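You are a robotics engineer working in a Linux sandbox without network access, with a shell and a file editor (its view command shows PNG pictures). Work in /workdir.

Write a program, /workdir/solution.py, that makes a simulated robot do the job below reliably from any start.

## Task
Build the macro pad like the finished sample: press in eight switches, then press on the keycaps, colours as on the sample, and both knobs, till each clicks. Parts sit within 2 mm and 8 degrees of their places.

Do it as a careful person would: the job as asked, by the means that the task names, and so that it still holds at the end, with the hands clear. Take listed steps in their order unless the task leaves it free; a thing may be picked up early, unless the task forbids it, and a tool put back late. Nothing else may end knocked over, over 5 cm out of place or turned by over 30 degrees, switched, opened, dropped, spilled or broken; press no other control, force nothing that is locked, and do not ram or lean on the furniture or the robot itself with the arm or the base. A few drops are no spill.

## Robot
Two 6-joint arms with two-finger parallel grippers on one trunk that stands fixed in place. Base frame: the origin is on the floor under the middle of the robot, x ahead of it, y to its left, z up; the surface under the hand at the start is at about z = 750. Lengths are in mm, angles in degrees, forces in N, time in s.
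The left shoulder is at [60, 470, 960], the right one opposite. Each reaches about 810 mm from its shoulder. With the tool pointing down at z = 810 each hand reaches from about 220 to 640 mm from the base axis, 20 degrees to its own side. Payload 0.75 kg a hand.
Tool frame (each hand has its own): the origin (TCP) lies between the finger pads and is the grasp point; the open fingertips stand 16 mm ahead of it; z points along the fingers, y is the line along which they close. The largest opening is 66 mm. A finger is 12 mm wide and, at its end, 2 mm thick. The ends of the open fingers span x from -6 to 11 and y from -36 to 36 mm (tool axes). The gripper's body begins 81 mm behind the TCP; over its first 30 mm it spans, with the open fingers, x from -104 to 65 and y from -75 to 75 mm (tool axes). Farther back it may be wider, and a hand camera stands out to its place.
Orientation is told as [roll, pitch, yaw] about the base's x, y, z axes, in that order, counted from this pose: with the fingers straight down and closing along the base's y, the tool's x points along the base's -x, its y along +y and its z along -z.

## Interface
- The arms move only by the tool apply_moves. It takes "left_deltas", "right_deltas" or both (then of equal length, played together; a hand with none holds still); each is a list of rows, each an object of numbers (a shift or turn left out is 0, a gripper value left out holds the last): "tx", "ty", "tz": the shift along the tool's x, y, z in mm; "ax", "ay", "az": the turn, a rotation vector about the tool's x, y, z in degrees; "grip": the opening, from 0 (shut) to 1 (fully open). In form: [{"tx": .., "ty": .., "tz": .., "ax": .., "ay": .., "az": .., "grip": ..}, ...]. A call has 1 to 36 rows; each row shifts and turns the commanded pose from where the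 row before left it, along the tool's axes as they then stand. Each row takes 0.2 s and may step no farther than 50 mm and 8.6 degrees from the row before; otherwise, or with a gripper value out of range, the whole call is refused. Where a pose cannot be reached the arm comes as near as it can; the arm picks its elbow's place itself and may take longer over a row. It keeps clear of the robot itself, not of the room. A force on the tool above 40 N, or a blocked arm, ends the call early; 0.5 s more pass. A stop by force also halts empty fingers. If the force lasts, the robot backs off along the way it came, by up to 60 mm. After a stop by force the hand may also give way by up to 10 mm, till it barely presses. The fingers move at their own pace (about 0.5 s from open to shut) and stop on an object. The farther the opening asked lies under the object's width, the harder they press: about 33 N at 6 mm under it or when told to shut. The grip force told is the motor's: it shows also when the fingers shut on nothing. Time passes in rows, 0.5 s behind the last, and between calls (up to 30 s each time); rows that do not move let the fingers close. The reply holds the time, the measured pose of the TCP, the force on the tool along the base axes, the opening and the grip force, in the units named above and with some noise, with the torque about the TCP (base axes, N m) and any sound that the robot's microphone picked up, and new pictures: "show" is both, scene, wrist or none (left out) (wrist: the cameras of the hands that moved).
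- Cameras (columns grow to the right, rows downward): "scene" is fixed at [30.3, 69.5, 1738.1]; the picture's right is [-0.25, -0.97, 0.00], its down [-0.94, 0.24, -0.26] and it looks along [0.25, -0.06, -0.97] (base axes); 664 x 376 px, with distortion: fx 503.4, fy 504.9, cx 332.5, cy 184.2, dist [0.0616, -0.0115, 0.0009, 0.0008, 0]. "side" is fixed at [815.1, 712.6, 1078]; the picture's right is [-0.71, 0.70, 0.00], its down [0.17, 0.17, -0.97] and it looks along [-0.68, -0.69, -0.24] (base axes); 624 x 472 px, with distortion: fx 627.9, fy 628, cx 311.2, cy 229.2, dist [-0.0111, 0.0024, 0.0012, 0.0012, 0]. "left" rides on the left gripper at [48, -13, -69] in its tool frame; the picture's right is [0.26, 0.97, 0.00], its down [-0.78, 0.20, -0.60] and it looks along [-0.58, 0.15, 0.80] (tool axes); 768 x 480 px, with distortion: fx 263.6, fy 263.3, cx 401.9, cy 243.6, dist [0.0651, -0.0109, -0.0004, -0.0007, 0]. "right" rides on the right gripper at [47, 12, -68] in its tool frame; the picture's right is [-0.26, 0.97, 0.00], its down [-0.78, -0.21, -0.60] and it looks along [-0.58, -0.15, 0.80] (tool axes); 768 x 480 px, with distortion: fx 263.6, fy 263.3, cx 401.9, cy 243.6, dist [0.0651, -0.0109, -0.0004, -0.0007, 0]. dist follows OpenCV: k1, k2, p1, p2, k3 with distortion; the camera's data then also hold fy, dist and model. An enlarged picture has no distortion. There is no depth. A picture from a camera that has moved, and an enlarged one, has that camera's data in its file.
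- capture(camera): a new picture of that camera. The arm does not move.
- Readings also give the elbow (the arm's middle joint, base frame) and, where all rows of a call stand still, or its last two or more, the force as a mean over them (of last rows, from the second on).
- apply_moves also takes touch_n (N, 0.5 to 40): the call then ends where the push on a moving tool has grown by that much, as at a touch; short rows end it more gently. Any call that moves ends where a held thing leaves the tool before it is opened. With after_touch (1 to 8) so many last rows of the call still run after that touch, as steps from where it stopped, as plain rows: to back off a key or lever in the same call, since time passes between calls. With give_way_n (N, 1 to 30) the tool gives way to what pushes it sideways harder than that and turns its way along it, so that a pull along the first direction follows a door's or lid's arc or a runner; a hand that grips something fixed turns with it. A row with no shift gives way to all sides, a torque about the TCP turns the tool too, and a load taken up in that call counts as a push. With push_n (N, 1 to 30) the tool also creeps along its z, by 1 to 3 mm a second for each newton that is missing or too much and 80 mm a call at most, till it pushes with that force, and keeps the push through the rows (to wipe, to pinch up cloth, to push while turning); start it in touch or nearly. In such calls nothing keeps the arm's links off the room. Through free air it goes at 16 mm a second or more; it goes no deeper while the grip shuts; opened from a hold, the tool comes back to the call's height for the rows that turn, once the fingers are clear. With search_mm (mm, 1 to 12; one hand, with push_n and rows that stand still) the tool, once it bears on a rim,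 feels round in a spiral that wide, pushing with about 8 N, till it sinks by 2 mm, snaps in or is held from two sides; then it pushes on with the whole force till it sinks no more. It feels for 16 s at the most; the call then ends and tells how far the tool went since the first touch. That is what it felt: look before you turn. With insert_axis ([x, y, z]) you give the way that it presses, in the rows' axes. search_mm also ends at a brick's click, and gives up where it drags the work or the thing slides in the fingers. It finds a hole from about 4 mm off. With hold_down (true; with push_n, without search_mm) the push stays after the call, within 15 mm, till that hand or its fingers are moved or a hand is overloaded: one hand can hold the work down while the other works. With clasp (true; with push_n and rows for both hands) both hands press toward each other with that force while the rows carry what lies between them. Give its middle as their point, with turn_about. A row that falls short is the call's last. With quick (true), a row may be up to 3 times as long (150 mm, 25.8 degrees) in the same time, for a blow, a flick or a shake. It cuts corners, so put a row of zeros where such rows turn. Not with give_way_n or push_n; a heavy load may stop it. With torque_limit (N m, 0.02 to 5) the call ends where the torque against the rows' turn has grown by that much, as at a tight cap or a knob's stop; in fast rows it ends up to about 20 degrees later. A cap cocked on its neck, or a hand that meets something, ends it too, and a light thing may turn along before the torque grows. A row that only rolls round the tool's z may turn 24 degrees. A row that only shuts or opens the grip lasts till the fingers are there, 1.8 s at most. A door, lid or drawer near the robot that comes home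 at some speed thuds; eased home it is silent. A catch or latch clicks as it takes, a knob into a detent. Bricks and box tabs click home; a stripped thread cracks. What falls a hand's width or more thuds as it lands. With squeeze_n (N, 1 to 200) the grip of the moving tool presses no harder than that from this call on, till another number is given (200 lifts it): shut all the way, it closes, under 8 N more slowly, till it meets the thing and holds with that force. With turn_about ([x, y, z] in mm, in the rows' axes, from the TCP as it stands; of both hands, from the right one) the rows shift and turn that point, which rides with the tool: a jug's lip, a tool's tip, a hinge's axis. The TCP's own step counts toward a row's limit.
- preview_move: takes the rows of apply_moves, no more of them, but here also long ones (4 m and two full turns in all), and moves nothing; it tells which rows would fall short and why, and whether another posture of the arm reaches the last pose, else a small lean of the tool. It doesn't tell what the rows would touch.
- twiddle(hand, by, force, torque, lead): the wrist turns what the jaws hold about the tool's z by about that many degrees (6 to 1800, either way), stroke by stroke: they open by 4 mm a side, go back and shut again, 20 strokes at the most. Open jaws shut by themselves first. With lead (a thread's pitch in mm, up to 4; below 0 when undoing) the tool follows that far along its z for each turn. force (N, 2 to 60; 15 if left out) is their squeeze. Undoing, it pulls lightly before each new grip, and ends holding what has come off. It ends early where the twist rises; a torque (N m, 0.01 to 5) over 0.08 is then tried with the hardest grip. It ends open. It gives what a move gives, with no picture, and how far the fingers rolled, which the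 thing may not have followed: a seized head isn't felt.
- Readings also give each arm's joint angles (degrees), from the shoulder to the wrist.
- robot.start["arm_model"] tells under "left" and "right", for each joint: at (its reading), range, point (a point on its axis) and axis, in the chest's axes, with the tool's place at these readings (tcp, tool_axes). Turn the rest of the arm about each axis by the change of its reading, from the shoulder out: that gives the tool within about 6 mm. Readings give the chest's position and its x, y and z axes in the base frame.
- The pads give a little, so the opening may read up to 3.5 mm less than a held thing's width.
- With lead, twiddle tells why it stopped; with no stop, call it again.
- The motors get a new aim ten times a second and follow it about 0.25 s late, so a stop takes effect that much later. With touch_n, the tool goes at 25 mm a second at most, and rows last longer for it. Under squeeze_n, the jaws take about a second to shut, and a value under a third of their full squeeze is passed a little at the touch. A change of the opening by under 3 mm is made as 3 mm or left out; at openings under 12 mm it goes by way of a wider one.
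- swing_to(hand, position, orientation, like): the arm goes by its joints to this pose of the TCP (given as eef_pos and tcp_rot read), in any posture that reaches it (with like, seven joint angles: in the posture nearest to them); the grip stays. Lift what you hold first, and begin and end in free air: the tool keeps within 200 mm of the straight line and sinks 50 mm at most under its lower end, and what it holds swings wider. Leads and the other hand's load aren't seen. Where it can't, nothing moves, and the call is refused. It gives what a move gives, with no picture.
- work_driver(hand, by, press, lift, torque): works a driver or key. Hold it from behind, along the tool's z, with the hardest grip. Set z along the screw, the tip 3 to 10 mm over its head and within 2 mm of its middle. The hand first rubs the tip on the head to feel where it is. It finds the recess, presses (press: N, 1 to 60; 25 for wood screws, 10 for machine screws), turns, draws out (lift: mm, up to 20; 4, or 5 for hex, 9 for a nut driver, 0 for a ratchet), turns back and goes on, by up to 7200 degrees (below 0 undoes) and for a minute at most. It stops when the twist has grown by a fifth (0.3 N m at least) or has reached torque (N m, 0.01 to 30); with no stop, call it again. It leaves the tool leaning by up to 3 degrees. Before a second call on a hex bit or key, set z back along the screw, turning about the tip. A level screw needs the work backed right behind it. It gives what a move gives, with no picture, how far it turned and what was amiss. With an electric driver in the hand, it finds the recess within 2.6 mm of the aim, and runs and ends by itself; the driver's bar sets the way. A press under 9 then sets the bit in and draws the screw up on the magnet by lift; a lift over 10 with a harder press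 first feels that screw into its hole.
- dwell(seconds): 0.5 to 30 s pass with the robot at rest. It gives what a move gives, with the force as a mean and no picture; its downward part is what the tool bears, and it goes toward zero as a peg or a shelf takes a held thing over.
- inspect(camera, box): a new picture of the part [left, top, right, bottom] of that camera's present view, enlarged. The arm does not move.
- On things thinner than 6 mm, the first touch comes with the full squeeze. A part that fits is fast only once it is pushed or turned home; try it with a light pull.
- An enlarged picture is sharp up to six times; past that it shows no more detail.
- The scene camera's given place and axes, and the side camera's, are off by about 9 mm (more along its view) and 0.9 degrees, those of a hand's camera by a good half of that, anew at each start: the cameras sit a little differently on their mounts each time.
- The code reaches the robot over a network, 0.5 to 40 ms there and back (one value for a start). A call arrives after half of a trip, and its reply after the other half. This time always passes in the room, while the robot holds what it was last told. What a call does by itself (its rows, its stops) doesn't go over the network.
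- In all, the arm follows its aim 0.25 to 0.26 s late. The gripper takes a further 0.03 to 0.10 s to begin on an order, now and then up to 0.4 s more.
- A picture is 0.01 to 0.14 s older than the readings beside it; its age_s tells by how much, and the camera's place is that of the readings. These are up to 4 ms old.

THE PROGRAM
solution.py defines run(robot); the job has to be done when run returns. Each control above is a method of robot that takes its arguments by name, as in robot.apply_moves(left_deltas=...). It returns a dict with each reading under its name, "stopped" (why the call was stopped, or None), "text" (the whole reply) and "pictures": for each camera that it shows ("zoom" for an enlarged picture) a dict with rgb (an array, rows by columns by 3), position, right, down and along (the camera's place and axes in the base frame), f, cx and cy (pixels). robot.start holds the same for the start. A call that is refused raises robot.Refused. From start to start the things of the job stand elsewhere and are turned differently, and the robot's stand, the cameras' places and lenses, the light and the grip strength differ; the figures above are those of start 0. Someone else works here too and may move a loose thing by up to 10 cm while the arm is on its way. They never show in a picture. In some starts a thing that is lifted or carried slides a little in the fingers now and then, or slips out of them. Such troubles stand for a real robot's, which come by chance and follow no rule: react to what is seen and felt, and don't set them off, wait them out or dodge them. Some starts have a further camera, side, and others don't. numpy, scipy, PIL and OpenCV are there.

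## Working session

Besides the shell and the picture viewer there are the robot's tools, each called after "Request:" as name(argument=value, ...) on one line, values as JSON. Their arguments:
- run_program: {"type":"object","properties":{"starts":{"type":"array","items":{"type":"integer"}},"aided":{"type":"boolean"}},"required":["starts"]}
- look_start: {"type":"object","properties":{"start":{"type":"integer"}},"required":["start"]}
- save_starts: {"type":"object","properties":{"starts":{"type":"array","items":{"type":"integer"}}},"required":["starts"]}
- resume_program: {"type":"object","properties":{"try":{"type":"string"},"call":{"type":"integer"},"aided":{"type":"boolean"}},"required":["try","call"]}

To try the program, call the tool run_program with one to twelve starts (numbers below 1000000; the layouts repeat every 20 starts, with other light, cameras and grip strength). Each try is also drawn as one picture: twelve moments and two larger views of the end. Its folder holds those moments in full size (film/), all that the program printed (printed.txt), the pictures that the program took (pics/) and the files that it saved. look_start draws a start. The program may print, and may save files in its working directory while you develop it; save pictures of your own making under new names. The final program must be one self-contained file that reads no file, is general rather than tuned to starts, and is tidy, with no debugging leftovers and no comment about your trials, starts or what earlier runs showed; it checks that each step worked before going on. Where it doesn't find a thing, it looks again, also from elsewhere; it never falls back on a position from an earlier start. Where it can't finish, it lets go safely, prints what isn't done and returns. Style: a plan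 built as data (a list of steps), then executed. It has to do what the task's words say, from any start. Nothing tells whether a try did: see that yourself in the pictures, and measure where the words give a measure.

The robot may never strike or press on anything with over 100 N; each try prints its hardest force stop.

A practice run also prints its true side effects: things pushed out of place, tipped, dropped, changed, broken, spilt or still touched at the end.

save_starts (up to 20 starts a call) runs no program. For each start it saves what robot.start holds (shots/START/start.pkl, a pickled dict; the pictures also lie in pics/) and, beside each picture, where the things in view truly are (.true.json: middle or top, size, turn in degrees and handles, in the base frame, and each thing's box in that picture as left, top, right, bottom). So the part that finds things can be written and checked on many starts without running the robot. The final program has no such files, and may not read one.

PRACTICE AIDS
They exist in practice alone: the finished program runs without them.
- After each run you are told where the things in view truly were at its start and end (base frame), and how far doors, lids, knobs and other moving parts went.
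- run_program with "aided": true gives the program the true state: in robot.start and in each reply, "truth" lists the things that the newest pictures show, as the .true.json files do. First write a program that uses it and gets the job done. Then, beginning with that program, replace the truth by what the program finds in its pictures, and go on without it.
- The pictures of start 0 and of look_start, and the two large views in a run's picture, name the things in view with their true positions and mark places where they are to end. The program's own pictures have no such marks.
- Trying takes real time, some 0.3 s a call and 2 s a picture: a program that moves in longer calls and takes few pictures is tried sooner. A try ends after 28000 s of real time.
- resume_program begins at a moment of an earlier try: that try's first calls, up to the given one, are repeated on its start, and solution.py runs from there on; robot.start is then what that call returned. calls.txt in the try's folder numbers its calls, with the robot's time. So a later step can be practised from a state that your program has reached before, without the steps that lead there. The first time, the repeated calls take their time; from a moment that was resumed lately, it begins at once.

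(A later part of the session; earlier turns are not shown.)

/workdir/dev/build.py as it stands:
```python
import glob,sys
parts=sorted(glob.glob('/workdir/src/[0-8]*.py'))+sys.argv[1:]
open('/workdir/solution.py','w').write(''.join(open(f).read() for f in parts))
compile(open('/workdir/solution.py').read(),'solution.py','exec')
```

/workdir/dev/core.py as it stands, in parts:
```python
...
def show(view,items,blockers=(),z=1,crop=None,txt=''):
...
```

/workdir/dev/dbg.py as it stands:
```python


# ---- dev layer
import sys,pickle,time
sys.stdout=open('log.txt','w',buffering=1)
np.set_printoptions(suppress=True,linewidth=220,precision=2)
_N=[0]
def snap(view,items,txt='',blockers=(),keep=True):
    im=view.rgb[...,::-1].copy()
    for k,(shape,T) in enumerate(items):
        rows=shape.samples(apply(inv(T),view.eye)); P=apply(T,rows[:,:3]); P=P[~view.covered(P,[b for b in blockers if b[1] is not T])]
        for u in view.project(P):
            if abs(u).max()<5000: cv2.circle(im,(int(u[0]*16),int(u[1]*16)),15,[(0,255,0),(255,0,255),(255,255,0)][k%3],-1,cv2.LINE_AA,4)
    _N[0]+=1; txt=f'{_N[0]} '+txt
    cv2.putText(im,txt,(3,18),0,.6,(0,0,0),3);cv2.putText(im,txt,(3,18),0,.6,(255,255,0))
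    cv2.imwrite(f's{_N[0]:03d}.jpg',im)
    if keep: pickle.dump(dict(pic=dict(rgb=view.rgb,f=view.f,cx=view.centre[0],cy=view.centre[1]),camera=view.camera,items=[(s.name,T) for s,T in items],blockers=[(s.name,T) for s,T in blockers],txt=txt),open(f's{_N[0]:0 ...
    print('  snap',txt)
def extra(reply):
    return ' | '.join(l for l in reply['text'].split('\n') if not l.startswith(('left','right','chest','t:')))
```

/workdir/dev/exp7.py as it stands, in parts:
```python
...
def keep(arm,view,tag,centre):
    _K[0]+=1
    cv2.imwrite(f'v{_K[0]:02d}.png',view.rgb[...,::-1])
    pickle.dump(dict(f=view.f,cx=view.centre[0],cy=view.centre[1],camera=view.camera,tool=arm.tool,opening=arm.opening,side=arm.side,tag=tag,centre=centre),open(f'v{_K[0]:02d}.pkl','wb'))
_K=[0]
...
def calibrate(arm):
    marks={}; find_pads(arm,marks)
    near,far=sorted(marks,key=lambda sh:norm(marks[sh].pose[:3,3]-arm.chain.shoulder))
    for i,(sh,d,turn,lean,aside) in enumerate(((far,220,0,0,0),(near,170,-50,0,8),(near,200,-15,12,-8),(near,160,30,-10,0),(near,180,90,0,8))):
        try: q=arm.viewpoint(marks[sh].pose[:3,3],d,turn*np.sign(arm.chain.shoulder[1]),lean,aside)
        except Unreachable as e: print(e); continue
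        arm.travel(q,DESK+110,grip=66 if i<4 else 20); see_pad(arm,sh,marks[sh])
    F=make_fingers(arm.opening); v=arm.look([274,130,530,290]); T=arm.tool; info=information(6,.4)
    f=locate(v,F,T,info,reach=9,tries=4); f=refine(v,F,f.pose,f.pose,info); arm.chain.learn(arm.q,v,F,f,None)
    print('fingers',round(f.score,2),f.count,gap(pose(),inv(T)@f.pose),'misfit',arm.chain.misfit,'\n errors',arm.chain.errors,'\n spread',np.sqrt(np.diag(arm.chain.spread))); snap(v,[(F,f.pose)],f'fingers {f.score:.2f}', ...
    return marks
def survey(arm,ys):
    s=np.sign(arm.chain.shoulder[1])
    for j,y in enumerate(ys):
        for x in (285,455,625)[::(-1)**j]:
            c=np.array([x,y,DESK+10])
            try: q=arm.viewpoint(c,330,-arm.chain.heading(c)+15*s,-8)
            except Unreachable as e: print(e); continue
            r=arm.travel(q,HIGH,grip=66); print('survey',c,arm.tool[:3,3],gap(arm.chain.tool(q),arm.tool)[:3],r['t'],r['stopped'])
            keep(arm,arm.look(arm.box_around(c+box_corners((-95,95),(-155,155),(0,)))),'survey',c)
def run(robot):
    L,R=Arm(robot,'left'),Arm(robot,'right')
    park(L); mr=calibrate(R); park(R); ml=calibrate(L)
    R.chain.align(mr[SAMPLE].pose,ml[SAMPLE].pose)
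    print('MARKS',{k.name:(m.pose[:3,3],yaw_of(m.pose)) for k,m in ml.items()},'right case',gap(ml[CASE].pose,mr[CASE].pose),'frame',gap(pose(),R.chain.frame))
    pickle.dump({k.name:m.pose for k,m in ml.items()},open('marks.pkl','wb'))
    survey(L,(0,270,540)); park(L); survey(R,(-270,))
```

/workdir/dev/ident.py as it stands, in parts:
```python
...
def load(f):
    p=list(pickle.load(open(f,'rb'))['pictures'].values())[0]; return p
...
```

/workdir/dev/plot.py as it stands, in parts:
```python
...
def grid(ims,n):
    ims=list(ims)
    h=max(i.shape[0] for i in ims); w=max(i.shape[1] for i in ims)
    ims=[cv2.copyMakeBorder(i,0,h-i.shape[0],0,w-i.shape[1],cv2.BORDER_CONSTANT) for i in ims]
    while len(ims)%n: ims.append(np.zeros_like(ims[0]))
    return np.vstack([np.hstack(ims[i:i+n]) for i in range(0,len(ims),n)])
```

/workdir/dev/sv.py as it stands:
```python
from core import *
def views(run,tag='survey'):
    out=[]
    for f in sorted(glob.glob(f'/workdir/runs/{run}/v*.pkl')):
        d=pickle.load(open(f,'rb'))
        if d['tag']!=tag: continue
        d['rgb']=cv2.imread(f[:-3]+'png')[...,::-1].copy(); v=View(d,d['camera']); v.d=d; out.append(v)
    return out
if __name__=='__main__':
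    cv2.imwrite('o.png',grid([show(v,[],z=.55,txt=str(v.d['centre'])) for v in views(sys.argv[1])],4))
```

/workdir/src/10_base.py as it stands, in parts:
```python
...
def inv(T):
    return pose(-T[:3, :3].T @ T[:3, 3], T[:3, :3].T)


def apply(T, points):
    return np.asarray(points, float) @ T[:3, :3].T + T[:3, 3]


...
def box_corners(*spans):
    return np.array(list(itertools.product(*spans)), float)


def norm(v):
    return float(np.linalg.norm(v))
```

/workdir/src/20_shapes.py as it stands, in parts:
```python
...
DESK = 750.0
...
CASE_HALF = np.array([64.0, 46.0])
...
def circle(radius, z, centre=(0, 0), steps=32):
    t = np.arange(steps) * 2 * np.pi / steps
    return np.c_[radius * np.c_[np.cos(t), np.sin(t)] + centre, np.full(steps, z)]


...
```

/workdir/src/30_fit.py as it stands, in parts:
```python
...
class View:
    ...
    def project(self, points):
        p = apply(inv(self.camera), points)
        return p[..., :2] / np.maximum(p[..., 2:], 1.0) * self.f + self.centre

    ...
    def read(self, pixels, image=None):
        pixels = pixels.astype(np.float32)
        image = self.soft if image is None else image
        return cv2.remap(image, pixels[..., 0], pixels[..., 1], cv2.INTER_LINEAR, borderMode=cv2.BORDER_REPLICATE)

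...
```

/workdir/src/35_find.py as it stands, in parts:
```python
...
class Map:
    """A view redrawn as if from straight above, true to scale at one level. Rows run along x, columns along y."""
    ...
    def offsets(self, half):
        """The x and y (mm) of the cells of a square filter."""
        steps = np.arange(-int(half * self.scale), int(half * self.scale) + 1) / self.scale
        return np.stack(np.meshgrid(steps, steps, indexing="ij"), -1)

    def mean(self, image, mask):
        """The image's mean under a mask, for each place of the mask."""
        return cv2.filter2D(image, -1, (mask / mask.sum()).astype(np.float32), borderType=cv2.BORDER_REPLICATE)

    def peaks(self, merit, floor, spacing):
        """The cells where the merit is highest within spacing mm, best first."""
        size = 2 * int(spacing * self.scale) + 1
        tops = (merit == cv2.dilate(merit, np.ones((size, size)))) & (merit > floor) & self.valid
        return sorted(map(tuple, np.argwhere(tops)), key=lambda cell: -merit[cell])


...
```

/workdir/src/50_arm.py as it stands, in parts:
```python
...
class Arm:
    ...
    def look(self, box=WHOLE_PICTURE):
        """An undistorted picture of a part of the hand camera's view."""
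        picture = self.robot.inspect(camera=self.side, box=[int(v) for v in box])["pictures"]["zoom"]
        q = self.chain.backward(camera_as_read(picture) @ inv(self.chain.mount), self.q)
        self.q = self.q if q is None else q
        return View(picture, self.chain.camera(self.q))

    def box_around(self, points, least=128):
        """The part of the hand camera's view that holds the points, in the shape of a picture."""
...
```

View /workdir/dev/o.png

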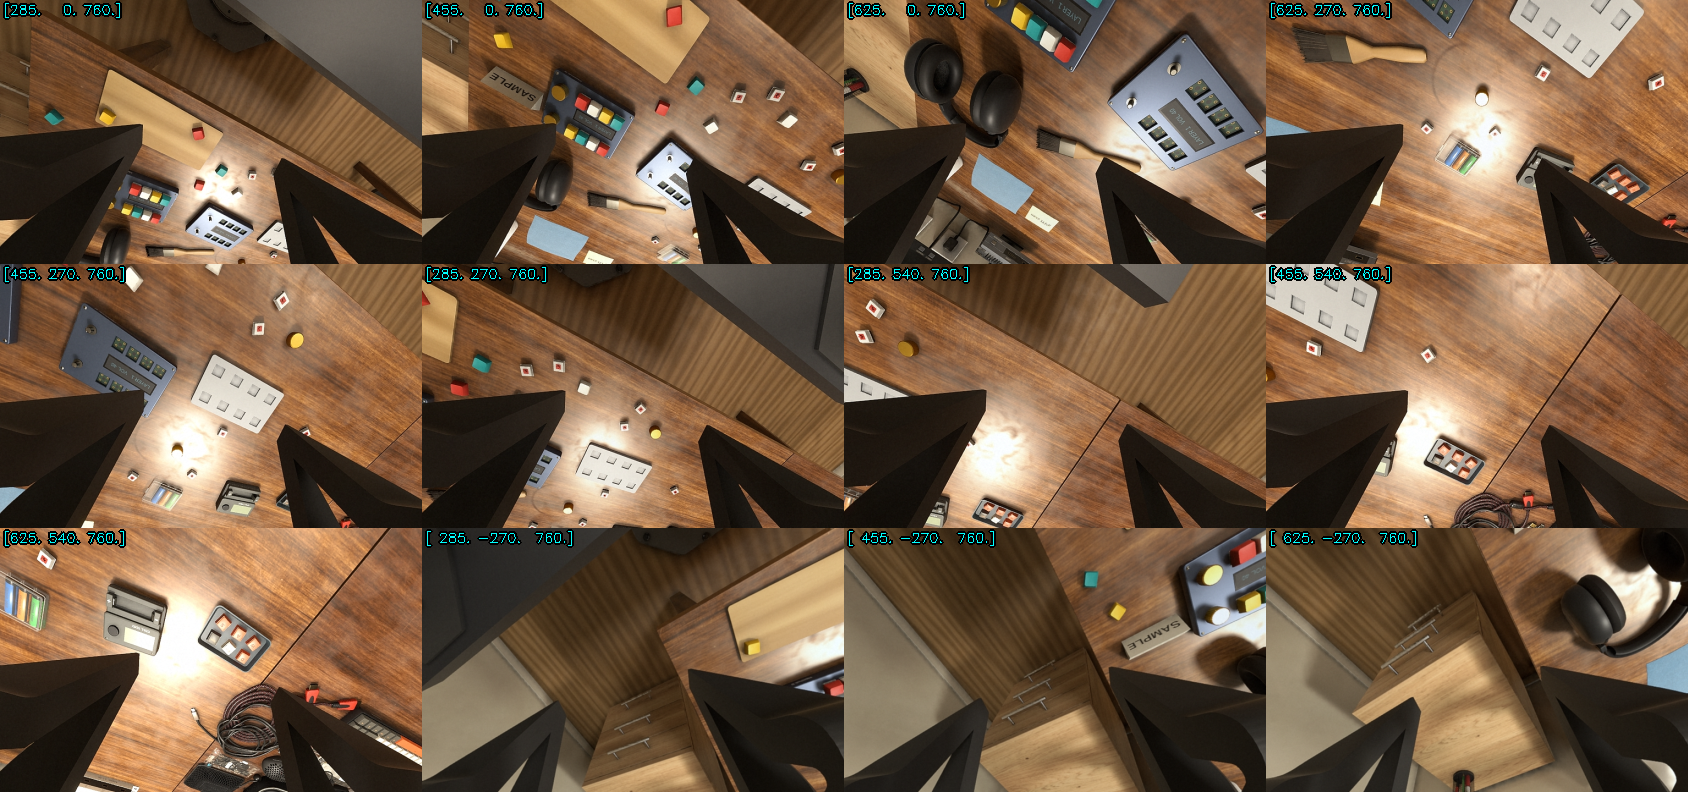

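```bash
cd /workdir; cat >> src/35_find.py <<'E'
def tones(rgb):
    """Redness, blueness and brightness, on scales on which shading and wood grain are small."""
    r, g, b = np.moveaxis(np.log(np.asarray(rgb, np.float32) + 12), -1, 0)
    return np.stack([r - g, 0.7 * (b - g), 0.35 * np.maximum(r, g)], -1)


def spots(view, centre, half, level=DESK + 9):
    """Places where something of a part's size stands out from all around it, the clearest first."""
    top = Map(view, np.r_[centre[:2], level], half, 1.0)
    image = tones(top.rgb)
    middle = cv2.GaussianBlur(image, (0, 0), 2.4)
    contrasts = []
    for direction in np.radians(np.arange(0, 360, 36)):
        step = np.float32([[1, 0, 19 * np.cos(direction)], [0, 1, 19 * np.sin(direction)]])
        beside = cv2.warpAffine(middle, step, middle.shape[1::-1], borderMode=cv2.BORDER_REPLICATE)
        contrasts.append(np.linalg.norm(middle - beside, axis=-1))
    merit = np.sort(contrasts, axis=0)[1:4].mean(0)
    merit = cv2.GaussianBlur(merit, (0, 0), 3.0)
    return [(top.points[cell], merit[cell]) for cell in top.peaks(merit, 0.09, 9)]


E
cd dev; cat > p2.py <<'E'
from sv import *
ims=[]
for run in sys.argv[1:]:
  for v in views(run):
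    t=time.time(); S=spots(v,v.d['centre'],(130,190)); im=show(v,[])
    for p,m in S:
        u=v.project(p).astype(int); cv2.circle(im,tuple(u),14,(0,255,0),1); cv2.putText(im,f'{m*100:.0f}',tuple(u+[12,0]),0,.6,(255,255,0),2)
    print(len(S),round(time.time()-t,2),end='; '); ims.append(cv2.resize(im,None,fx=.55,fy=.55,interpolation=cv2.INTER_AREA))
cv2.imwrite('o.png',grid(ims,4))
E
python3 p2.py 016_start1
```

```text
30 0.04; 46 0.04; 42 0.03; 25 0.03; 18 0.03; 12 0.03; 11 0.03; 14 0.03; 51 0.03; 15 0.03; 24 0.04; 32 0.04; 
```

View /workdir/dev/o.png

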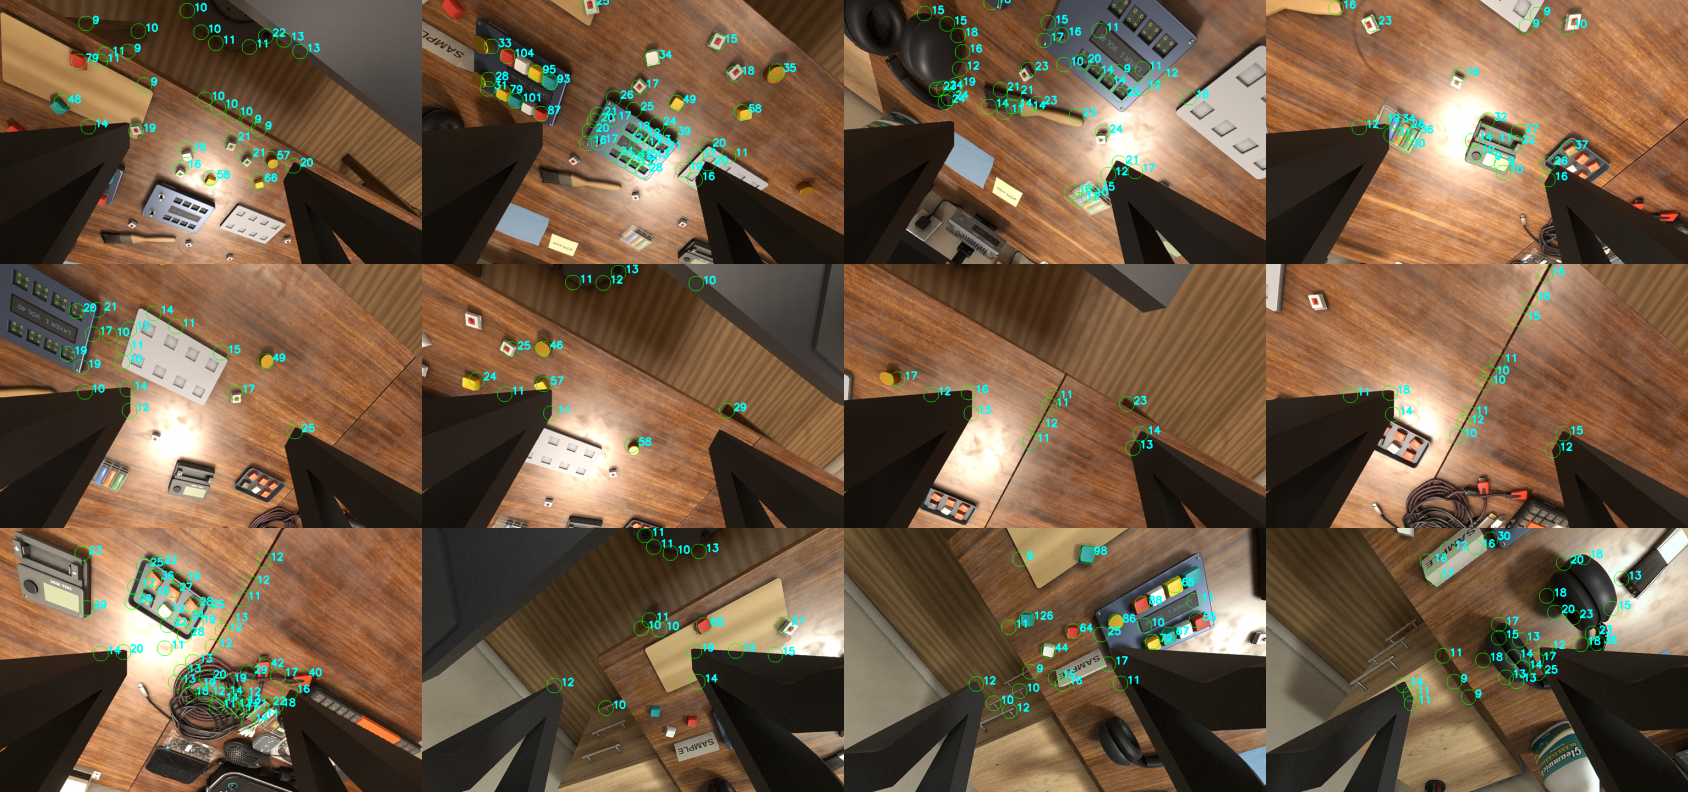

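```bash
cd /workdir; python3 - <<'E'
s=open('src/35_find.py').read()
old=s[s.index('def spots('):]
new='''def spots(view, centre, half, level=DESK + 9):
    """Places where something of a part's size, and not dark, stands out from all around it; the clearest first."""
    top = Map(view, np.r_[centre[:2], level], half, 1.0)
    image = tones(top.rgb)
    sharp, smooth = cv2.GaussianBlur(image, (0, 0), 0.9), cv2.GaussianBlur(image, (0, 0), 2.4)
    contrasts = []
    for direction in np.radians(np.arange(0, 360, 36)):
        step = np.float32([[1, 0, 19 * np.cos(direction)], [0, 1, 19 * np.sin(direction)]])
        difference = sharp - cv2.warpAffine(smooth, step, smooth.shape[1::-1], borderMode=cv2.BORDER_REPLICATE)
        contrasts.append(np.maximum(np.linalg.norm(difference[..., :2], axis=-1) + difference[..., 2], 0))
    light = np.clip(1 + (sharp[..., 2] - np.median(sharp[top.valid, 2]) + 0.1) / 0.15, 0, 1)
    merit = top.mean(np.sort(contrasts, axis=0)[1:4].mean(0) * light, np.linalg.norm(top.offsets(7), axis=-1) < 7)
    merit = cv2.GaussianBlur(merit, (0, 0), 2.0)
    return [(top.points[cell], merit[cell]) for cell in top.peaks(merit, 0.09, 9)]


'''
open('src/35_find.py','w').write(s.replace(old,new))
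E
cd dev; python3 p2.py 016_start15
```

```text
5 0.05; 21 0.06; 19 0.06; 15 0.06; 11 0.06; 7 0.06; 1 0.07; 2 0.05; 14 0.05; 3 0.05; 14 0.05; 10 0.05; 
```

View /workdir/dev/o.png

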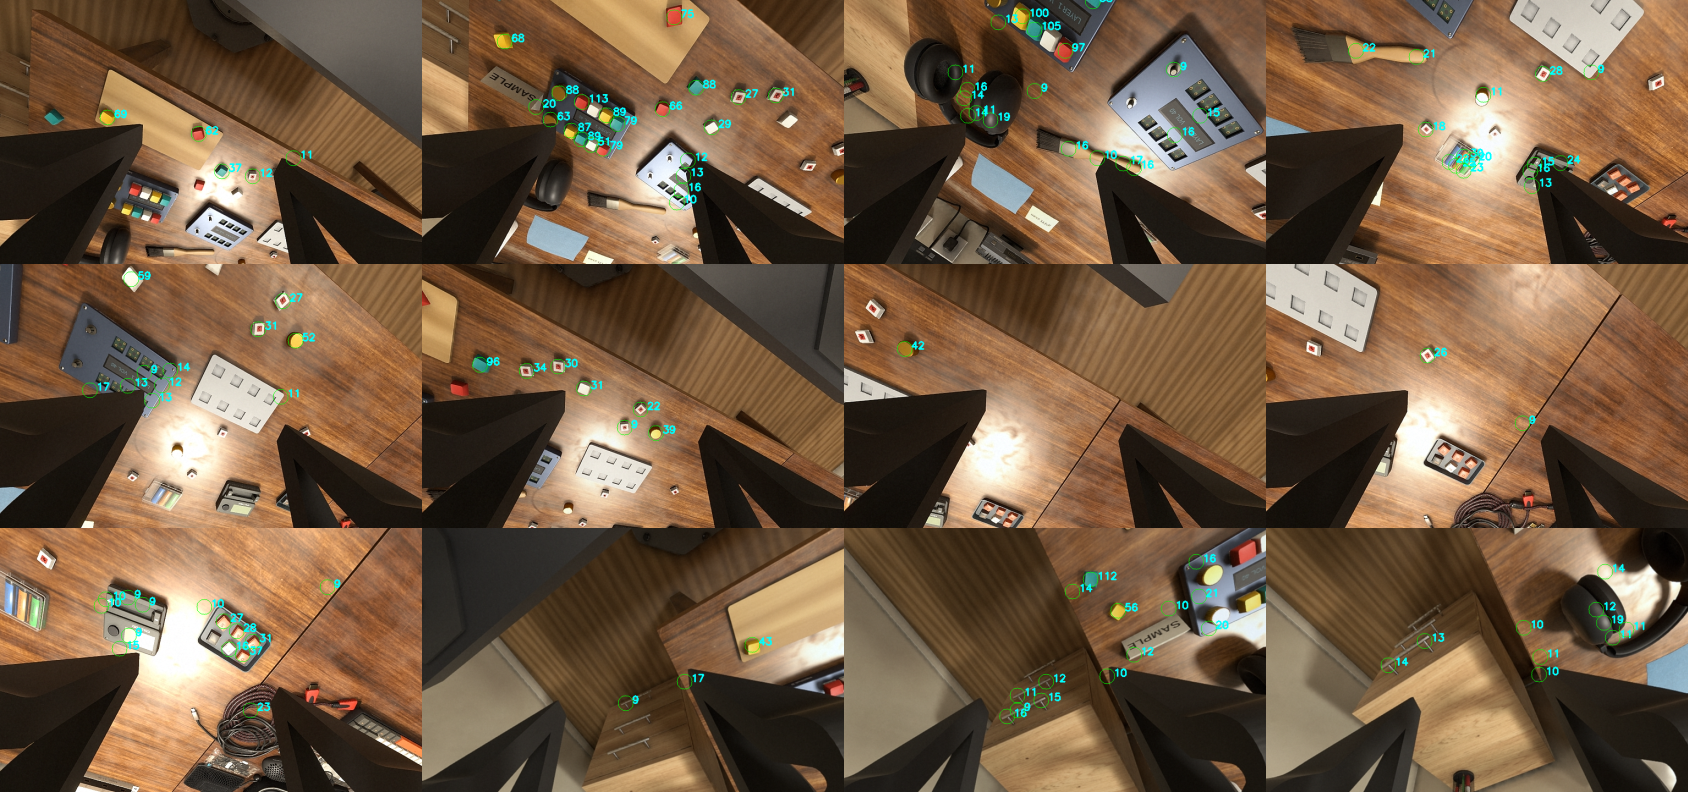

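```bash
cd /workdir; sed -i 's/contrasts.append(np.maximum(np.linalg.norm(difference\[..., :2\], axis=-1) + difference\[..., 2\], 0))/contrasts.append(np.linalg.norm(difference, axis=-1))/' src/35_find.py
python3 - <<'E'
import json,glob
for s in range(20):
    T=json.load(open(glob.glob(f'/workdir/shots/{s}/pics/*scene*.true.json')[0]))['things']
    print(s,[(t['name'][:5],t['centre'],t['tilt']) for t in T if t['tilt']>3 or (t['foot_top_z'][0]>756)])
s=open('/workdir/dev/exp7.py').read()
s=s.replace("+15*s,-8)","-15*s,-8)").replace("(near,170,-50,0,8),(near,200,-15,12,-8),(near,160,30,-10,0),(near,180,90,0,8)","(near,200,-50,0,8),(near,210,-10,12,-8),(near,185,35,-10,0),(near,190,90,0,8)").replace("(far,220,0,0,0)","(far,240,0,0,0)")
s=s.replace("""            keep(arm,arm.look(arm.box_around(c+box_corners((-95,95),(-155,155),(0,)))),'survey',c)
""","""            v=arm.look(arm.box_around(c+box_corners((-100,100),(-160,160),(0,)))); keep(arm,v,'survey',c)
            S=[(p,m) for p,m in spots(v,c,(125,185)) if not any(np.all(abs(apply(inv(k.pose),p)[:2])<CASE_HALF+3) for k in PADS.values())]
            for p,m in S[:10]:
                if m>.12: keep(arm,arm.look(arm.box_around(p[None])),'spot',p)
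""").replace("ml=calibrate(L)","ml=calibrate(L); PADS.update(ml)").replace("_K=[0]","_K=[0]; PADS={}").replace("v{_K[0]:02d}","v{_K[0]:03d}")
open('/workdir/dev/exp7.py','w').write(s)
E
python3 dev/build.py dev/dbg.py dev/exp7.py
```

```text
0 []
1 []
2 []
3 []
4 [('red b', [243.0, -159.0, 759.0], 20)]
5 [('red b', [380.0, 10.0, 760.0], 27)]
6 [('red b', [360.0, -19.0, 760.0], 23), ('white', [360.0, 71.0, 760.0], 25)]
7 []
8 [('teal ', [237.0, -27.0, 758.0], 21)]
9 []
10 []
11 [('teal ', [278.0, -182.0, 759.0], 16)]
12 [('white', [331.0, -87.0, 759.0], 26)]
13 []
14 [('red b', [318.0, -115.0, 759.0], 17), ('key s', [559.0, 147.0, 759.0], 23)]
15 []
16 []
17 []
18 [('white', [338.0, -148.0, 758.0], 18)]
19 [('red b', [381.0, -83.0, 759.0], 21)]
```

Request:
run_program(starts=[24,25,26,28,31,32,34,38,39,22])

```text
start 24: the program ran to its end; ended at 65 s after 135 calls; force stops 0; side effects: none; picture: runs/017_start24/film.png
truly, at the start (base frame, mm): macro pad case middle [418.0, 154.0, 765.0], turned -86.0 degrees; key switch middle [313.0, 190.0, 758.0], turned 178.0 degrees; red blank keycap middle [243.0, -159.0, 759.0], turned 149.0 degrees; key switch middle [314.0, 55.0, 758.0], turned -101.0 degrees; white blank keycap middle [296.0, -202.0, 755.0], turned 169.0 degrees; key switch middle [474.0, 276.0, 758.0], turned -140.0 degrees; teal blank keycap middle [245.0, -221.0, 755.0], turned -13.0 degrees; key switch middle [500.0, 57.0, 758.0], turned 175.0 degrees; yellow blank keycap middle [259.0, 221.0, 755.0], turned -79.0 degrees; key switch middle [227.0, 430.0, 758.0], turned 32.0 degrees; teal blank keycap middle [373.0, -138.0, 755.0], turned -101.0 degrees; key switch middle [220.0, 113.0, 758.0], turned -151.0 degrees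; yellow blank keycap middle [310.0, 145.0, 755.0], turned -24.0 degrees; key switch middle [350.0, 427.0, 758.0], turned -123.0 degrees; white blank keycap middle [356.0, -181.0, 755.0], turned 130.0 degrees; key switch middle [238.0, 184.0, 758.0], turned 19.0 degrees
truly, at the end (base frame, mm): macro pad case middle [418.0, 154.0, 765.0], turned -86.0 degrees; key switch middle [313.0, 190.0, 758.0], turned 178.0 degrees; red blank keycap middle [243.0, -159.0, 759.0], turned 149.0 degrees; key switch middle [314.0, 55.0, 758.0], turned -101.0 degrees; white blank keycap middle [296.0, -202.0, 755.0], turned 169.0 degrees; key switch middle [474.0, 276.0, 758.0], turned -140.0 degrees; teal blank keycap middle [245.0, -221.0, 755.0], turned -13.0 degrees; key switch middle [500.0, 57.0, 758.0], turned 175.0 degrees; yellow blank keycap middle [259.0, 221.0, 755.0], turned -79.0 degrees; key switch middle [227.0, 430.0, 758.0], turned 32.0 degrees; teal blank keycap middle [373.0, -138.0, 755.0], turned -101.0 degrees; key switch middle [220.0, 113.0, 758.0], turned -151.0 degrees; yellow blank keycap middle [310.0, 145.0, 755.0], turned -24.0 degrees; key switch middle [350.0, 427.0, 758.0], turned -123.0 degrees; white blank keycap middle [356.0, -181.0, 755.0], turned 130.0 degrees; key switch middle [238.0, 184.0, 758.0], turned 19.0 degrees

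start 25: the program ran to its end; ended at 67 s after 135 calls; force stops 0; side effects: none; picture: runs/017_start25/film.png
truly, at the start (base frame, mm): macro pad case middle [445.0, 230.0, 765.0], turned -90.0 degrees; key switch middle [416.0, 572.0, 758.0], turned 148.0 degrees; red blank keycap middle [380.0, 10.0, 760.0], turned -14.0 degrees; key switch middle [516.0, 331.0, 758.0], turned -71.0 degrees; white blank keycap middle [417.0, -45.0, 755.0], turned -10.0 degrees; key switch middle [599.0, 435.0, 758.0], turned 114.0 degrees; teal blank keycap middle [327.0, 245.0, 755.0], turned 1.0 degrees; key switch middle [378.0, 327.0, 758.0], turned -135.0 degrees; yellow blank keycap middle [336.0, 84.0, 760.0], turned 47.0 degrees; key switch middle [555.0, 389.0, 758.0], turned 147.0 degrees; teal blank keycap middle [387.0, -95.0, 755.0], turned -168.0 degrees; key switch middle [359.0, 489.0, 758.0], turned -128.0 degrees; yellow blank keycap middle [267.0, 2.0, 755.0], turned -174.0 degrees; key switch middle [325.0, 309.0, 758.0], turned 24.0 degrees; white blank keycap middle [322.0, 2.0, 760.0], turned -126.0 degrees; key switch middle [543.0, 499.0, 758.0], turned -32.0 degrees
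truly, at the end (base frame, mm): macro pad case middle [445.0, 230.0, 765.0], turned -90.0 degrees; key switch middle [416.0, 572.0, 758.0], turned 148.0 degrees; red blank keycap middle [380.0, 10.0, 760.0], turned -14.0 degrees; key switch middle [516.0, 331.0, 758.0], turned -71.0 degrees; white blank keycap middle [417.0, -45.0, 755.0], turned -10.0 degrees; key switch middle [599.0, 435.0, 758.0], turned 114.0 degrees; teal blank keycap middle [327.0, 245.0, 755.0], turned 1.0 degrees; key switch middle [378.0, 327.0, 758.0], turned -135.0 degrees; yellow blank keycap middle [336.0, 84.0, 760.0], turned 47.0 degrees; key switch middle [555.0, 389.0, 758.0], turned 147.0 degrees; teal blank keycap middle [387.0, -95.0, 755.0], turned -168.0 degrees; key switch middle [359.0, 489.0, 758.0], turned -128.0 degrees; yellow blank keycap middle [267.0, 2.0, 755.0], turned -174.0 degrees; key switch middle [325.0, 309.0, 758.0], turned 24.0 degrees; white blank keycap middle [322.0, 2.0, 760.0], turned -126.0 degrees; key switch middle [543.0, 499.0, 758.0], turned -32.0 degrees

start 26: the program ran to its end; ended at 71 s after 135 calls; force stops 0; side effects: none; picture: runs/017_start26/film.png
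truly, at the start (base frame, mm): macro pad case middle [391.0, 165.0, 765.0], turned -172.0 degrees; key switch middle [321.0, 353.0, 758.0], turned 98.0 degrees; red blank keycap middle [360.0, -19.0, 760.0], turned 34.0 degrees; key switch middle [298.0, 298.0, 758.0], turned -22.0 degrees; white blank keycap middle [360.0, 71.0, 760.0], turned 149.0 degrees; key switch middle [597.0, 379.0, 758.0], turned -141.0 degrees; teal blank keycap middle [423.0, -120.0, 755.0], turned -127.0 degrees; key switch middle [330.0, 455.0, 758.0], turned 61.0 degrees; yellow blank keycap middle [504.0, 216.0, 755.0], turned 122.0 degrees; key switch middle [387.0, 561.0, 758.0], turned 162.0 degrees; teal blank keycap middle [329.0, -148.0, 755.0], turned -61.0 degrees; key switch middle [512.0, 135.0, 758.0], turned -80.0 degrees; yellow blank keycap middle [322.0, -81.0, 760.0], turned 116.0 degrees; key switch middle [482.0, 277.0, 758.0], turned -135.0 degrees; white blank keycap middle [328.0, 254.0, 755.0], turned -175.0 degrees; key switch middle [418.0, 259.0, 758.0], turned -35.0 degrees
truly, at the end (base frame, mm): macro pad case middle [391.0, 165.0, 765.0], turned -172.0 degrees; key switch middle [321.0, 353.0, 758.0], turned 98.0 degrees; red blank keycap middle [360.0, -19.0, 760.0], turned 34.0 degrees; key switch middle [298.0, 298.0, 758.0], turned -22.0 degrees; white blank keycap middle [360.0, 71.0, 760.0], turned 149.0 degrees; key switch middle [597.0, 379.0, 758.0], turned -141.0 degrees; teal blank keycap middle [423.0, -120.0, 755.0], turned -127.0 degrees; key switch middle [330.0, 455.0, 758.0], turned 61.0 degrees; yellow blank keycap middle [504.0, 216.0, 755.0], turned 122.0 degrees; key switch middle [387.0, 561.0, 758.0], turned 162.0 degrees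; teal blank keycap middle [329.0, -148.0, 755.0], turned -61.0 degrees; key switch middle [512.0, 135.0, 758.0], turned -80.0 degrees; yellow blank keycap middle [322.0, -81.0, 760.0], turned 116.0 degrees; key switch middle [482.0, 277.0, 758.0], turned -135.0 degrees; white blank keycap middle [328.0, 254.0, 755.0], turned -175.0 degrees; key switch middle [418.0, 259.0, 758.0], turned -35.0 degrees

start 28: the program ran to its end; ended at 73 s after 140 calls; force stops 0; side effects: none; picture: runs/017_start28/film.png
truly, at the start (base frame, mm): macro pad case middle [397.0, 84.0, 765.0], turned -88.0 degrees; key switch middle [307.0, 150.0, 758.0], turned 17.0 degrees; red blank keycap middle [294.0, 67.0, 755.0], turned -83.0 degrees; key switch middle [479.0, 266.0, 758.0], turned 94.0 degrees; white blank keycap middle [255.0, -249.0, 755.0], turned 30.0 degrees; key switch middle [225.0, 356.0, 758.0], turned 178.0 degrees; teal blank keycap middle [237.0, -27.0, 758.0], turned 139.0 degrees; key switch middle [410.0, 365.0, 758.0], turned -103.0 degrees; yellow blank keycap middle [362.0, -202.0, 755.0], turned -97.0 degrees; key switch middle [478.0, 35.0, 758.0], turned 177.0 degrees; teal blank keycap middle [321.0, -240.0, 755.0], turned 50.0 degrees; key switch middle [271.0, 298.0, 758.0], turned 37.0 degrees; yellow blank keycap middle [265.0, -152.0, 760.0], turned -117.0 degrees; key switch middle [248.0, 191.0, 758.0], turned -90.0 degrees; white blank keycap middle [537.0, 165.0, 755.0], turned -26.0 degrees; key switch middle [444.0, 182.0, 758.0], turned 70.0 degrees
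truly, at the end (base frame, mm): macro pad case middle [397.0, 84.0, 765.0], turned -88.0 degrees; key switch middle [307.0, 150.0, 758.0], turned 17.0 degrees; red blank keycap middle [294.0, 67.0, 755.0], turned -83.0 degrees; key switch middle [479.0, 266.0, 758.0], turned 94.0 degrees; white blank keycap middle [255.0, -249.0, 755.0], turned 30.0 degrees; key switch middle [225.0, 356.0, 758.0], turned 178.0 degrees; teal blank keycap middle [237.0, -27.0, 758.0], turned 139.0 degrees; key switch middle [410.0, 365.0, 758.0], turned -103.0 degrees; yellow blank keycap middle [362.0, -202.0, 755.0], turned -97.0 degrees; key switch middle [478.0, 35.0, 758.0], turned 177.0 degrees; teal blank keycap middle [321.0, -240.0, 755.0], turned 50.0 degrees; key switch middle [271.0, 298.0, 758.0], turned 37.0 degrees; yellow blank keycap middle [265.0, -152.0, 760.0], turned -117.0 degrees; key switch middle [248.0, 191.0, 758.0], turned -90.0 degrees; white blank keycap middle [537.0, 165.0, 755.0], turned -26.0 degrees; key switch middle [444.0, 182.0, 758.0], turned 70.0 degrees

start 31: the program ran to its end; ended at 65 s after 130 calls; force stops 0; side effects: none; picture: runs/017_start31/film.png
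truly, at the start (base frame, mm): macro pad case middle [453.0, 10.0, 765.0], turned -83.0 degrees; key switch middle [560.0, 205.0, 758.0], turned -48.0 degrees; red blank keycap middle [293.0, -31.0, 755.0], turned 101.0 degrees; key switch middle [373.0, 86.0, 758.0], turned 144.0 degrees; white blank keycap middle [371.0, 25.0, 755.0], turned 152.0 degrees; key switch middle [362.0, -17.0, 758.0], turned -97.0 degrees; teal blank keycap middle [423.0, -237.0, 755.0], turned 134.0 degrees; key switch middle [537.0, 284.0, 758.0], turned 106.0 degrees; yellow blank keycap middle [290.0, -301.0, 755.0], turned -7.0 degrees; key switch middle [501.0, 204.0, 758.0], turned 166.0 degrees; teal blank keycap middle [278.0, -182.0, 759.0], turned -123.0 degrees; key switch middle [340.0, 365.0, 758.0], turned 147.0 degrees; yellow blank keycap middle [325.0, -241.0, 760.0], turned -78.0 degrees; key switch middle [325.0, 62.0, 758.0], turned 102.0 degrees; white blank keycap middle [286.0, 11.0, 755.0], turned -39.0 degrees; key switch middle [579.0, 112.0, 758.0], turned -54.0 degrees
truly, at the end (base frame, mm): macro pad case middle [453.0, 10.0, 765.0], turned -83.0 degrees; key switch middle [560.0, 205.0, 758.0], turned -48.0 degrees; red blank keycap middle [293.0, -31.0, 755.0], turned 101.0 degrees; key switch middle [373.0, 86.0, 758.0], turned 144.0 degrees; white blank keycap middle [371.0, 25.0, 755.0], turned 152.0 degrees; key switch middle [362.0, -17.0, 758.0], turned -97.0 degrees; teal blank keycap middle [423.0, -237.0, 755.0], turned 134.0 degrees; key switch middle [537.0, 284.0, 758.0], turned 106.0 degrees; yellow blank keycap middle [290.0, -301.0, 755.0], turned -7.0 degrees; key switch middle [501.0, 204.0, 758.0], turned 166.0 degrees; teal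 blank keycap middle [278.0, -182.0, 759.0], turned -123.0 degrees; key switch middle [340.0, 365.0, 758.0], turned 147.0 degrees; yellow blank keycap middle [325.0, -241.0, 760.0], turned -78.0 degrees; key switch middle [325.0, 62.0, 758.0], turned 102.0 degrees; white blank keycap middle [286.0, 11.0, 755.0], turned -39.0 degrees; key switch middle [579.0, 112.0, 758.0], turned -54.0 degrees

start 32: the program ran to its end; ended at 69 s after 139 calls; force stops 0; side effects: none; picture: runs/017_start32/film.png
truly, at the start (base frame, mm): macro pad case middle [318.0, 114.0, 765.0], turned 40.0 degrees; key switch middle [293.0, 242.0, 758.0], turned -72.0 degrees; red blank keycap middle [424.0, 157.0, 755.0], turned -173.0 degrees; key switch middle [290.0, 345.0, 758.0], turned 13.0 degrees; white blank keycap middle [253.0, -125.0, 760.0], turned -132.0 degrees; key switch middle [447.0, 101.0, 758.0], turned 117.0 degrees; teal blank keycap middle [289.0, -80.0, 760.0], turned -13.0 degrees; key switch middle [539.0, 224.0, 758.0], turned -119.0 degrees; yellow blank keycap middle [426.0, 60.0, 755.0], turned -159.0 degrees; key switch middle [473.0, 232.0, 758.0], turned 54.0 degrees; teal blank keycap middle [339.0, -202.0, 755.0], turned 115.0 degrees; key switch middle [264.0, 409.0, 758.0], turned 70.0 degrees; yellow blank keycap middle [226.0, -221.0, 755.0], turned 79.0 degrees; key switch middle [409.0, 219.0, 758.0], turned 73.0 degrees; white blank keycap middle [331.0, -87.0, 759.0], turned -87.0 degrees; key switch middle [307.0, 417.0, 758.0], turned -140.0 degrees
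truly, at the end (base frame, mm): macro pad case middle [318.0, 114.0, 765.0], turned 40.0 degrees; key switch middle [293.0, 242.0, 758.0], turned -72.0 degrees; red blank keycap middle [424.0, 157.0, 755.0], turned -173.0 degrees; key switch middle [290.0, 345.0, 758.0], turned 13.0 degrees; white blank keycap middle [253.0, -125.0, 760.0], turned -132.0 degrees; key switch middle [447.0, 101.0, 758.0], turned 117.0 degrees; teal blank keycap middle [289.0, -80.0, 760.0], turned -13.0 degrees; key switch middle [539.0, 224.0, 758.0], turned -119.0 degrees; yellow blank keycap middle [426.0, 60.0, 755.0], turned -159.0 degrees; key switch middle [473.0, 232.0, 758.0], turned 54.0 degrees; teal blank keycap middle [339.0, -202.0, 755.0], turned 115.0 degrees; key switch middle [264.0, 409.0, 758.0], turned 70.0 degrees; yellow blank keycap middle [226.0, -221.0, 755.0], turned 79.0 degrees; key switch middle [409.0, 219.0, 758.0], turned 73.0 degrees; white blank keycap middle [331.0, -87.0, 759.0], turned -87.0 degrees; key switch middle [307.0, 417.0, 758.0], turned -140.0 degrees

start 34: the program ran to its end; ended at 70 s after 141 calls; force stops 0; side effects: none; picture: runs/017_start34/film.png
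truly, at the start (base frame, mm): macro pad case middle [417.0, 91.0, 765.0], turned -90.0 degrees; key switch middle [482.0, 187.0, 758.0], turned -102.0 degrees; red blank keycap middle [318.0, -115.0, 759.0], turned -57.0 degrees; key switch middle [313.0, 208.0, 758.0], turned -106.0 degrees; white blank keycap middle [275.0, 51.0, 755.0], turned -49.0 degrees; key switch middle [309.0, 303.0, 758.0], turned 58.0 degrees; teal blank keycap middle [363.0, -198.0, 755.0], turned -52.0 degrees; key switch middle [256.0, 240.0, 758.0], turned 58.0 degrees; yellow blank keycap middle [228.0, -70.0, 760.0], turned 18.0 degrees; key switch middle [473.0, 293.0, 758.0], turned -106.0 degrees; teal blank keycap middle [311.0, -225.0, 760.0], turned -108.0 degrees; key switch middle [305.0, 370.0, 758.0], turned 130.0 degrees; yellow blank keycap middle [277.0, -81.0, 760.0], turned 98.0 degrees; key switch middle [314.0, 146.0, 758.0], turned 18.0 degrees; white blank keycap middle [317.0, -9.0, 755.0], turned 133.0 degrees; key switch middle [559.0, 147.0, 759.0], turned -44.0 degrees
truly, at the end (base frame, mm): macro pad case middle [417.0, 91.0, 765.0], turned -90.0 degrees; key switch middle [482.0, 187.0, 758.0], turned -102.0 degrees; red blank keycap middle [318.0, -115.0, 759.0], turned -57.0 degrees; key switch middle [313.0, 208.0, 758.0], turned -106.0 degrees; white blank keycap middle [275.0, 51.0, 755.0], turned -49.0 degrees; key switch middle [309.0, 303.0, 758.0], turned 58.0 degrees; teal blank keycap middle [363.0, -198.0, 755.0], turned -52.0 degrees; key switch middle [256.0, 240.0, 758.0], turned 58.0 degrees; yellow blank keycap middle [228.0, -70.0, 760.0], turned 18.0 degrees; key switch middle [473.0, 293.0, 758.0], turned -106.0 degrees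; teal blank keycap middle [311.0, -225.0, 760.0], turned -108.0 degrees; key switch middle [305.0, 370.0, 758.0], turned 130.0 degrees; yellow blank keycap middle [277.0, -81.0, 760.0], turned 98.0 degrees; key switch middle [314.0, 146.0, 758.0], turned 18.0 degrees; white blank keycap middle [317.0, -9.0, 755.0], turned 133.0 degrees; key switch middle [559.0, 147.0, 759.0], turned -44.0 degrees

start 38: the program ran to its end; ended at 62 s after 129 calls; force stops 0; side effects: none; picture: runs/017_start38/film.png
truly, at the start (base frame, mm): macro pad case middle [396.0, 164.0, 765.0], turned -92.0 degrees; key switch middle [412.0, 437.0, 758.0], turned -137.0 degrees; red blank keycap middle [239.0, -197.0, 755.0], turned 123.0 degrees; key switch middle [497.0, 38.0, 758.0], turned 146.0 degrees; white blank keycap middle [307.0, -93.0, 760.0], turned 93.0 degrees; key switch middle [263.0, 233.0, 758.0], turned -176.0 degrees; teal blank keycap middle [349.0, -207.0, 755.0], turned -27.0 degrees; key switch middle [248.0, 397.0, 758.0], turned 170.0 degrees; yellow blank keycap middle [274.0, -46.0, 760.0], turned -54.0 degrees; key switch middle [557.0, 329.0, 758.0], turned -124.0 degrees; teal blank keycap middle [300.0, 65.0, 755.0], turned 39.0 degrees; key switch middle [226.0, 61.0, 758.0], turned -137.0 degrees; yellow blank keycap middle [380.0, -154.0, 755.0], turned 60.0 degrees; key switch middle [461.0, 327.0, 758.0], turned 92.0 degrees; white blank keycap middle [338.0, -148.0, 758.0], turned -110.0 degrees; key switch middle [350.0, 510.0, 758.0], turned 60.0 degrees
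truly, at the end (base frame, mm): macro pad case middle [396.0, 164.0, 765.0], turned -92.0 degrees; key switch middle [412.0, 437.0, 758.0], turned -137.0 degrees; red blank keycap middle [239.0, -197.0, 755.0], turned 123.0 degrees; key switch middle [497.0, 38.0, 758.0], turned 146.0 degrees; white blank keycap middle [307.0, -93.0, 760.0], turned 93.0 degrees; key switch middle [263.0, 233.0, 758.0], turned -176.0 degrees; teal blank keycap middle [349.0, -207.0, 755.0], turned -27.0 degrees; key switch middle [248.0, 397.0, 758.0], turned 170.0 degrees; yellow blank keycap middle [274.0, -46.0, 760.0], turned -54.0 degrees; key switch middle [557.0, 329.0, 758.0], turned -124.0 degrees; teal blank keycap middle [300.0, 65.0, 755.0], turned 39.0 degrees; key switch middle [226.0, 61.0, 758.0], turned -137.0 degrees; yellow blank keycap middle [380.0, -154.0, 755.0], turned 60.0 degrees; key switch middle [461.0, 327.0, 758.0], turned 92.0 degrees; white blank keycap middle [338.0, -148.0, 758.0], turned -110.0 degrees; key switch middle [350.0, 510.0, 758.0], turned 60.0 degrees

start 39: the program ran to its end; ended at 67 s after 132 calls; force stops 0; side effects: none; picture: runs/017_start39/film.png
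truly, at the start (base frame, mm): macro pad case middle [396.0, 119.0, 765.0], turned 90.0 degrees; key switch middle [531.0, 359.0, 758.0], turned -11.0 degrees; red blank keycap middle [381.0, -83.0, 759.0], turned -91.0 degrees; key switch middle [295.0, 283.0, 758.0], turned 4.0 degrees; white blank keycap middle [305.0, 194.0, 755.0], turned 4.0 degrees; key switch middle [364.0, 244.0, 758.0], turned -125.0 degrees; teal blank keycap middle [424.0, -199.0, 755.0], turned -151.0 degrees; key switch middle [590.0, 264.0, 758.0], turned 54.0 degrees; yellow blank keycap middle [501.0, 5.0, 755.0], turned 61.0 degrees; key switch middle [538.0, 312.0, 758.0], turned -180.0 degrees; teal blank keycap middle [432.0, -249.0, 755.0], turned 64.0 degrees; key switch middle [395.0, 404.0, 758.0], turned -86.0 degrees; yellow blank keycap middle [335.0, -277.0, 755.0], turned -11.0 degrees; key switch middle [355.0, 20.0, 758.0], turned 68.0 degrees; white blank keycap middle [283.0, 63.0, 755.0], turned -54.0 degrees; key switch middle [399.0, 0.0, 758.0], turned -148.0 degrees
truly, at the end (base frame, mm): macro pad case middle [396.0, 119.0, 765.0], turned 90.0 degrees; key switch middle [531.0, 359.0, 758.0], turned -11.0 degrees; red blank keycap middle [381.0, -83.0, 759.0], turned -91.0 degrees; key switch middle [295.0, 283.0, 758.0], turned 4.0 degrees; white blank keycap middle [305.0, 194.0, 755.0], turned 4.0 degrees; key switch middle [364.0, 244.0, 758.0], turned -125.0 degrees; teal blank keycap middle [424.0, -199.0, 755.0], turned -151.0 degrees; key switch middle [590.0, 264.0, 758.0], turned 54.0 degrees; yellow blank keycap middle [501.0, 5.0, 755.0], turned 61.0 degrees; key switch middle [538.0, 312.0, 758.0], turned -180.0 degrees; teal blank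 keycap middle [432.0, -249.0, 755.0], turned 64.0 degrees; key switch middle [395.0, 404.0, 758.0], turned -86.0 degrees; yellow blank keycap middle [335.0, -277.0, 755.0], turned -11.0 degrees; key switch middle [355.0, 20.0, 758.0], turned 68.0 degrees; white blank keycap middle [283.0, 63.0, 755.0], turned -54.0 degrees; key switch middle [399.0, 0.0, 758.0], turned -148.0 degrees

start 22: the program ran to its end; ended at 68 s after 140 calls; force stops 0; side effects: none; picture: runs/017_start22/film.png
truly, at the start (base frame, mm): macro pad case middle [398.0, 114.0, 765.0], turned -82.0 degrees; key switch middle [271.0, 119.0, 758.0], turned -91.0 degrees; red blank keycap middle [337.0, -198.0, 755.0], turned 46.0 degrees; key switch middle [485.0, 413.0, 758.0], turned 2.0 degrees; white blank keycap middle [298.0, 72.0, 755.0], turned -103.0 degrees; key switch middle [443.0, 420.0, 758.0], turned -126.0 degrees; teal blank keycap middle [262.0, -86.0, 760.0], turned 162.0 degrees; key switch middle [329.0, 460.0, 758.0], turned 166.0 degrees; yellow blank keycap middle [473.0, 252.0, 755.0], turned -42.0 degrees; key switch middle [310.0, 166.0, 758.0], turned 15.0 degrees; teal blank keycap middle [379.0, -137.0, 755.0], turned -136.0 degrees; key switch middle [231.0, 93.0, 758.0], turned 130.0 degrees; yellow blank keycap middle [236.0, 256.0, 755.0], turned -21.0 degrees; key switch middle [241.0, 159.0, 758.0], turned -90.0 degrees; white blank keycap middle [242.0, 0.0, 760.0], turned 120.0 degrees; key switch middle [502.0, 362.0, 758.0], turned 25.0 degrees
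truly, at the end (base frame, mm): macro pad case middle [398.0, 114.0, 765.0], turned -82.0 degrees; key switch middle [271.0, 119.0, 758.0], turned -91.0 degrees; red blank keycap middle [337.0, -198.0, 755.0], turned 46.0 degrees; key switch middle [485.0, 413.0, 758.0], turned 2.0 degrees; white blank keycap middle [298.0, 72.0, 755.0], turned -103.0 degrees; key switch middle [443.0, 420.0, 758.0], turned -126.0 degrees; teal blank keycap middle [262.0, -86.0, 760.0], turned 162.0 degrees; key switch middle [329.0, 460.0, 758.0], turned 166.0 degrees; yellow blank keycap middle [473.0, 252.0, 755.0], turned -42.0 degrees; key switch middle [310.0, 166.0, 758.0], turned 15.0 degrees; teal blank keycap middle [379.0, -137.0, 755.0], turned -136.0 degrees; key switch middle [231.0, 93.0, 758.0], turned 130.0 degrees; yellow blank keycap middle [236.0, 256.0, 755.0], turned -21.0 degrees; key switch middle [241.0, 159.0, 758.0], turned -90.0 degrees; white blank keycap middle [242.0, 0.0, 760.0], turned 120.0 degrees; key switch middle [502.0, 362.0, 758.0], turned 25.0 degrees
```

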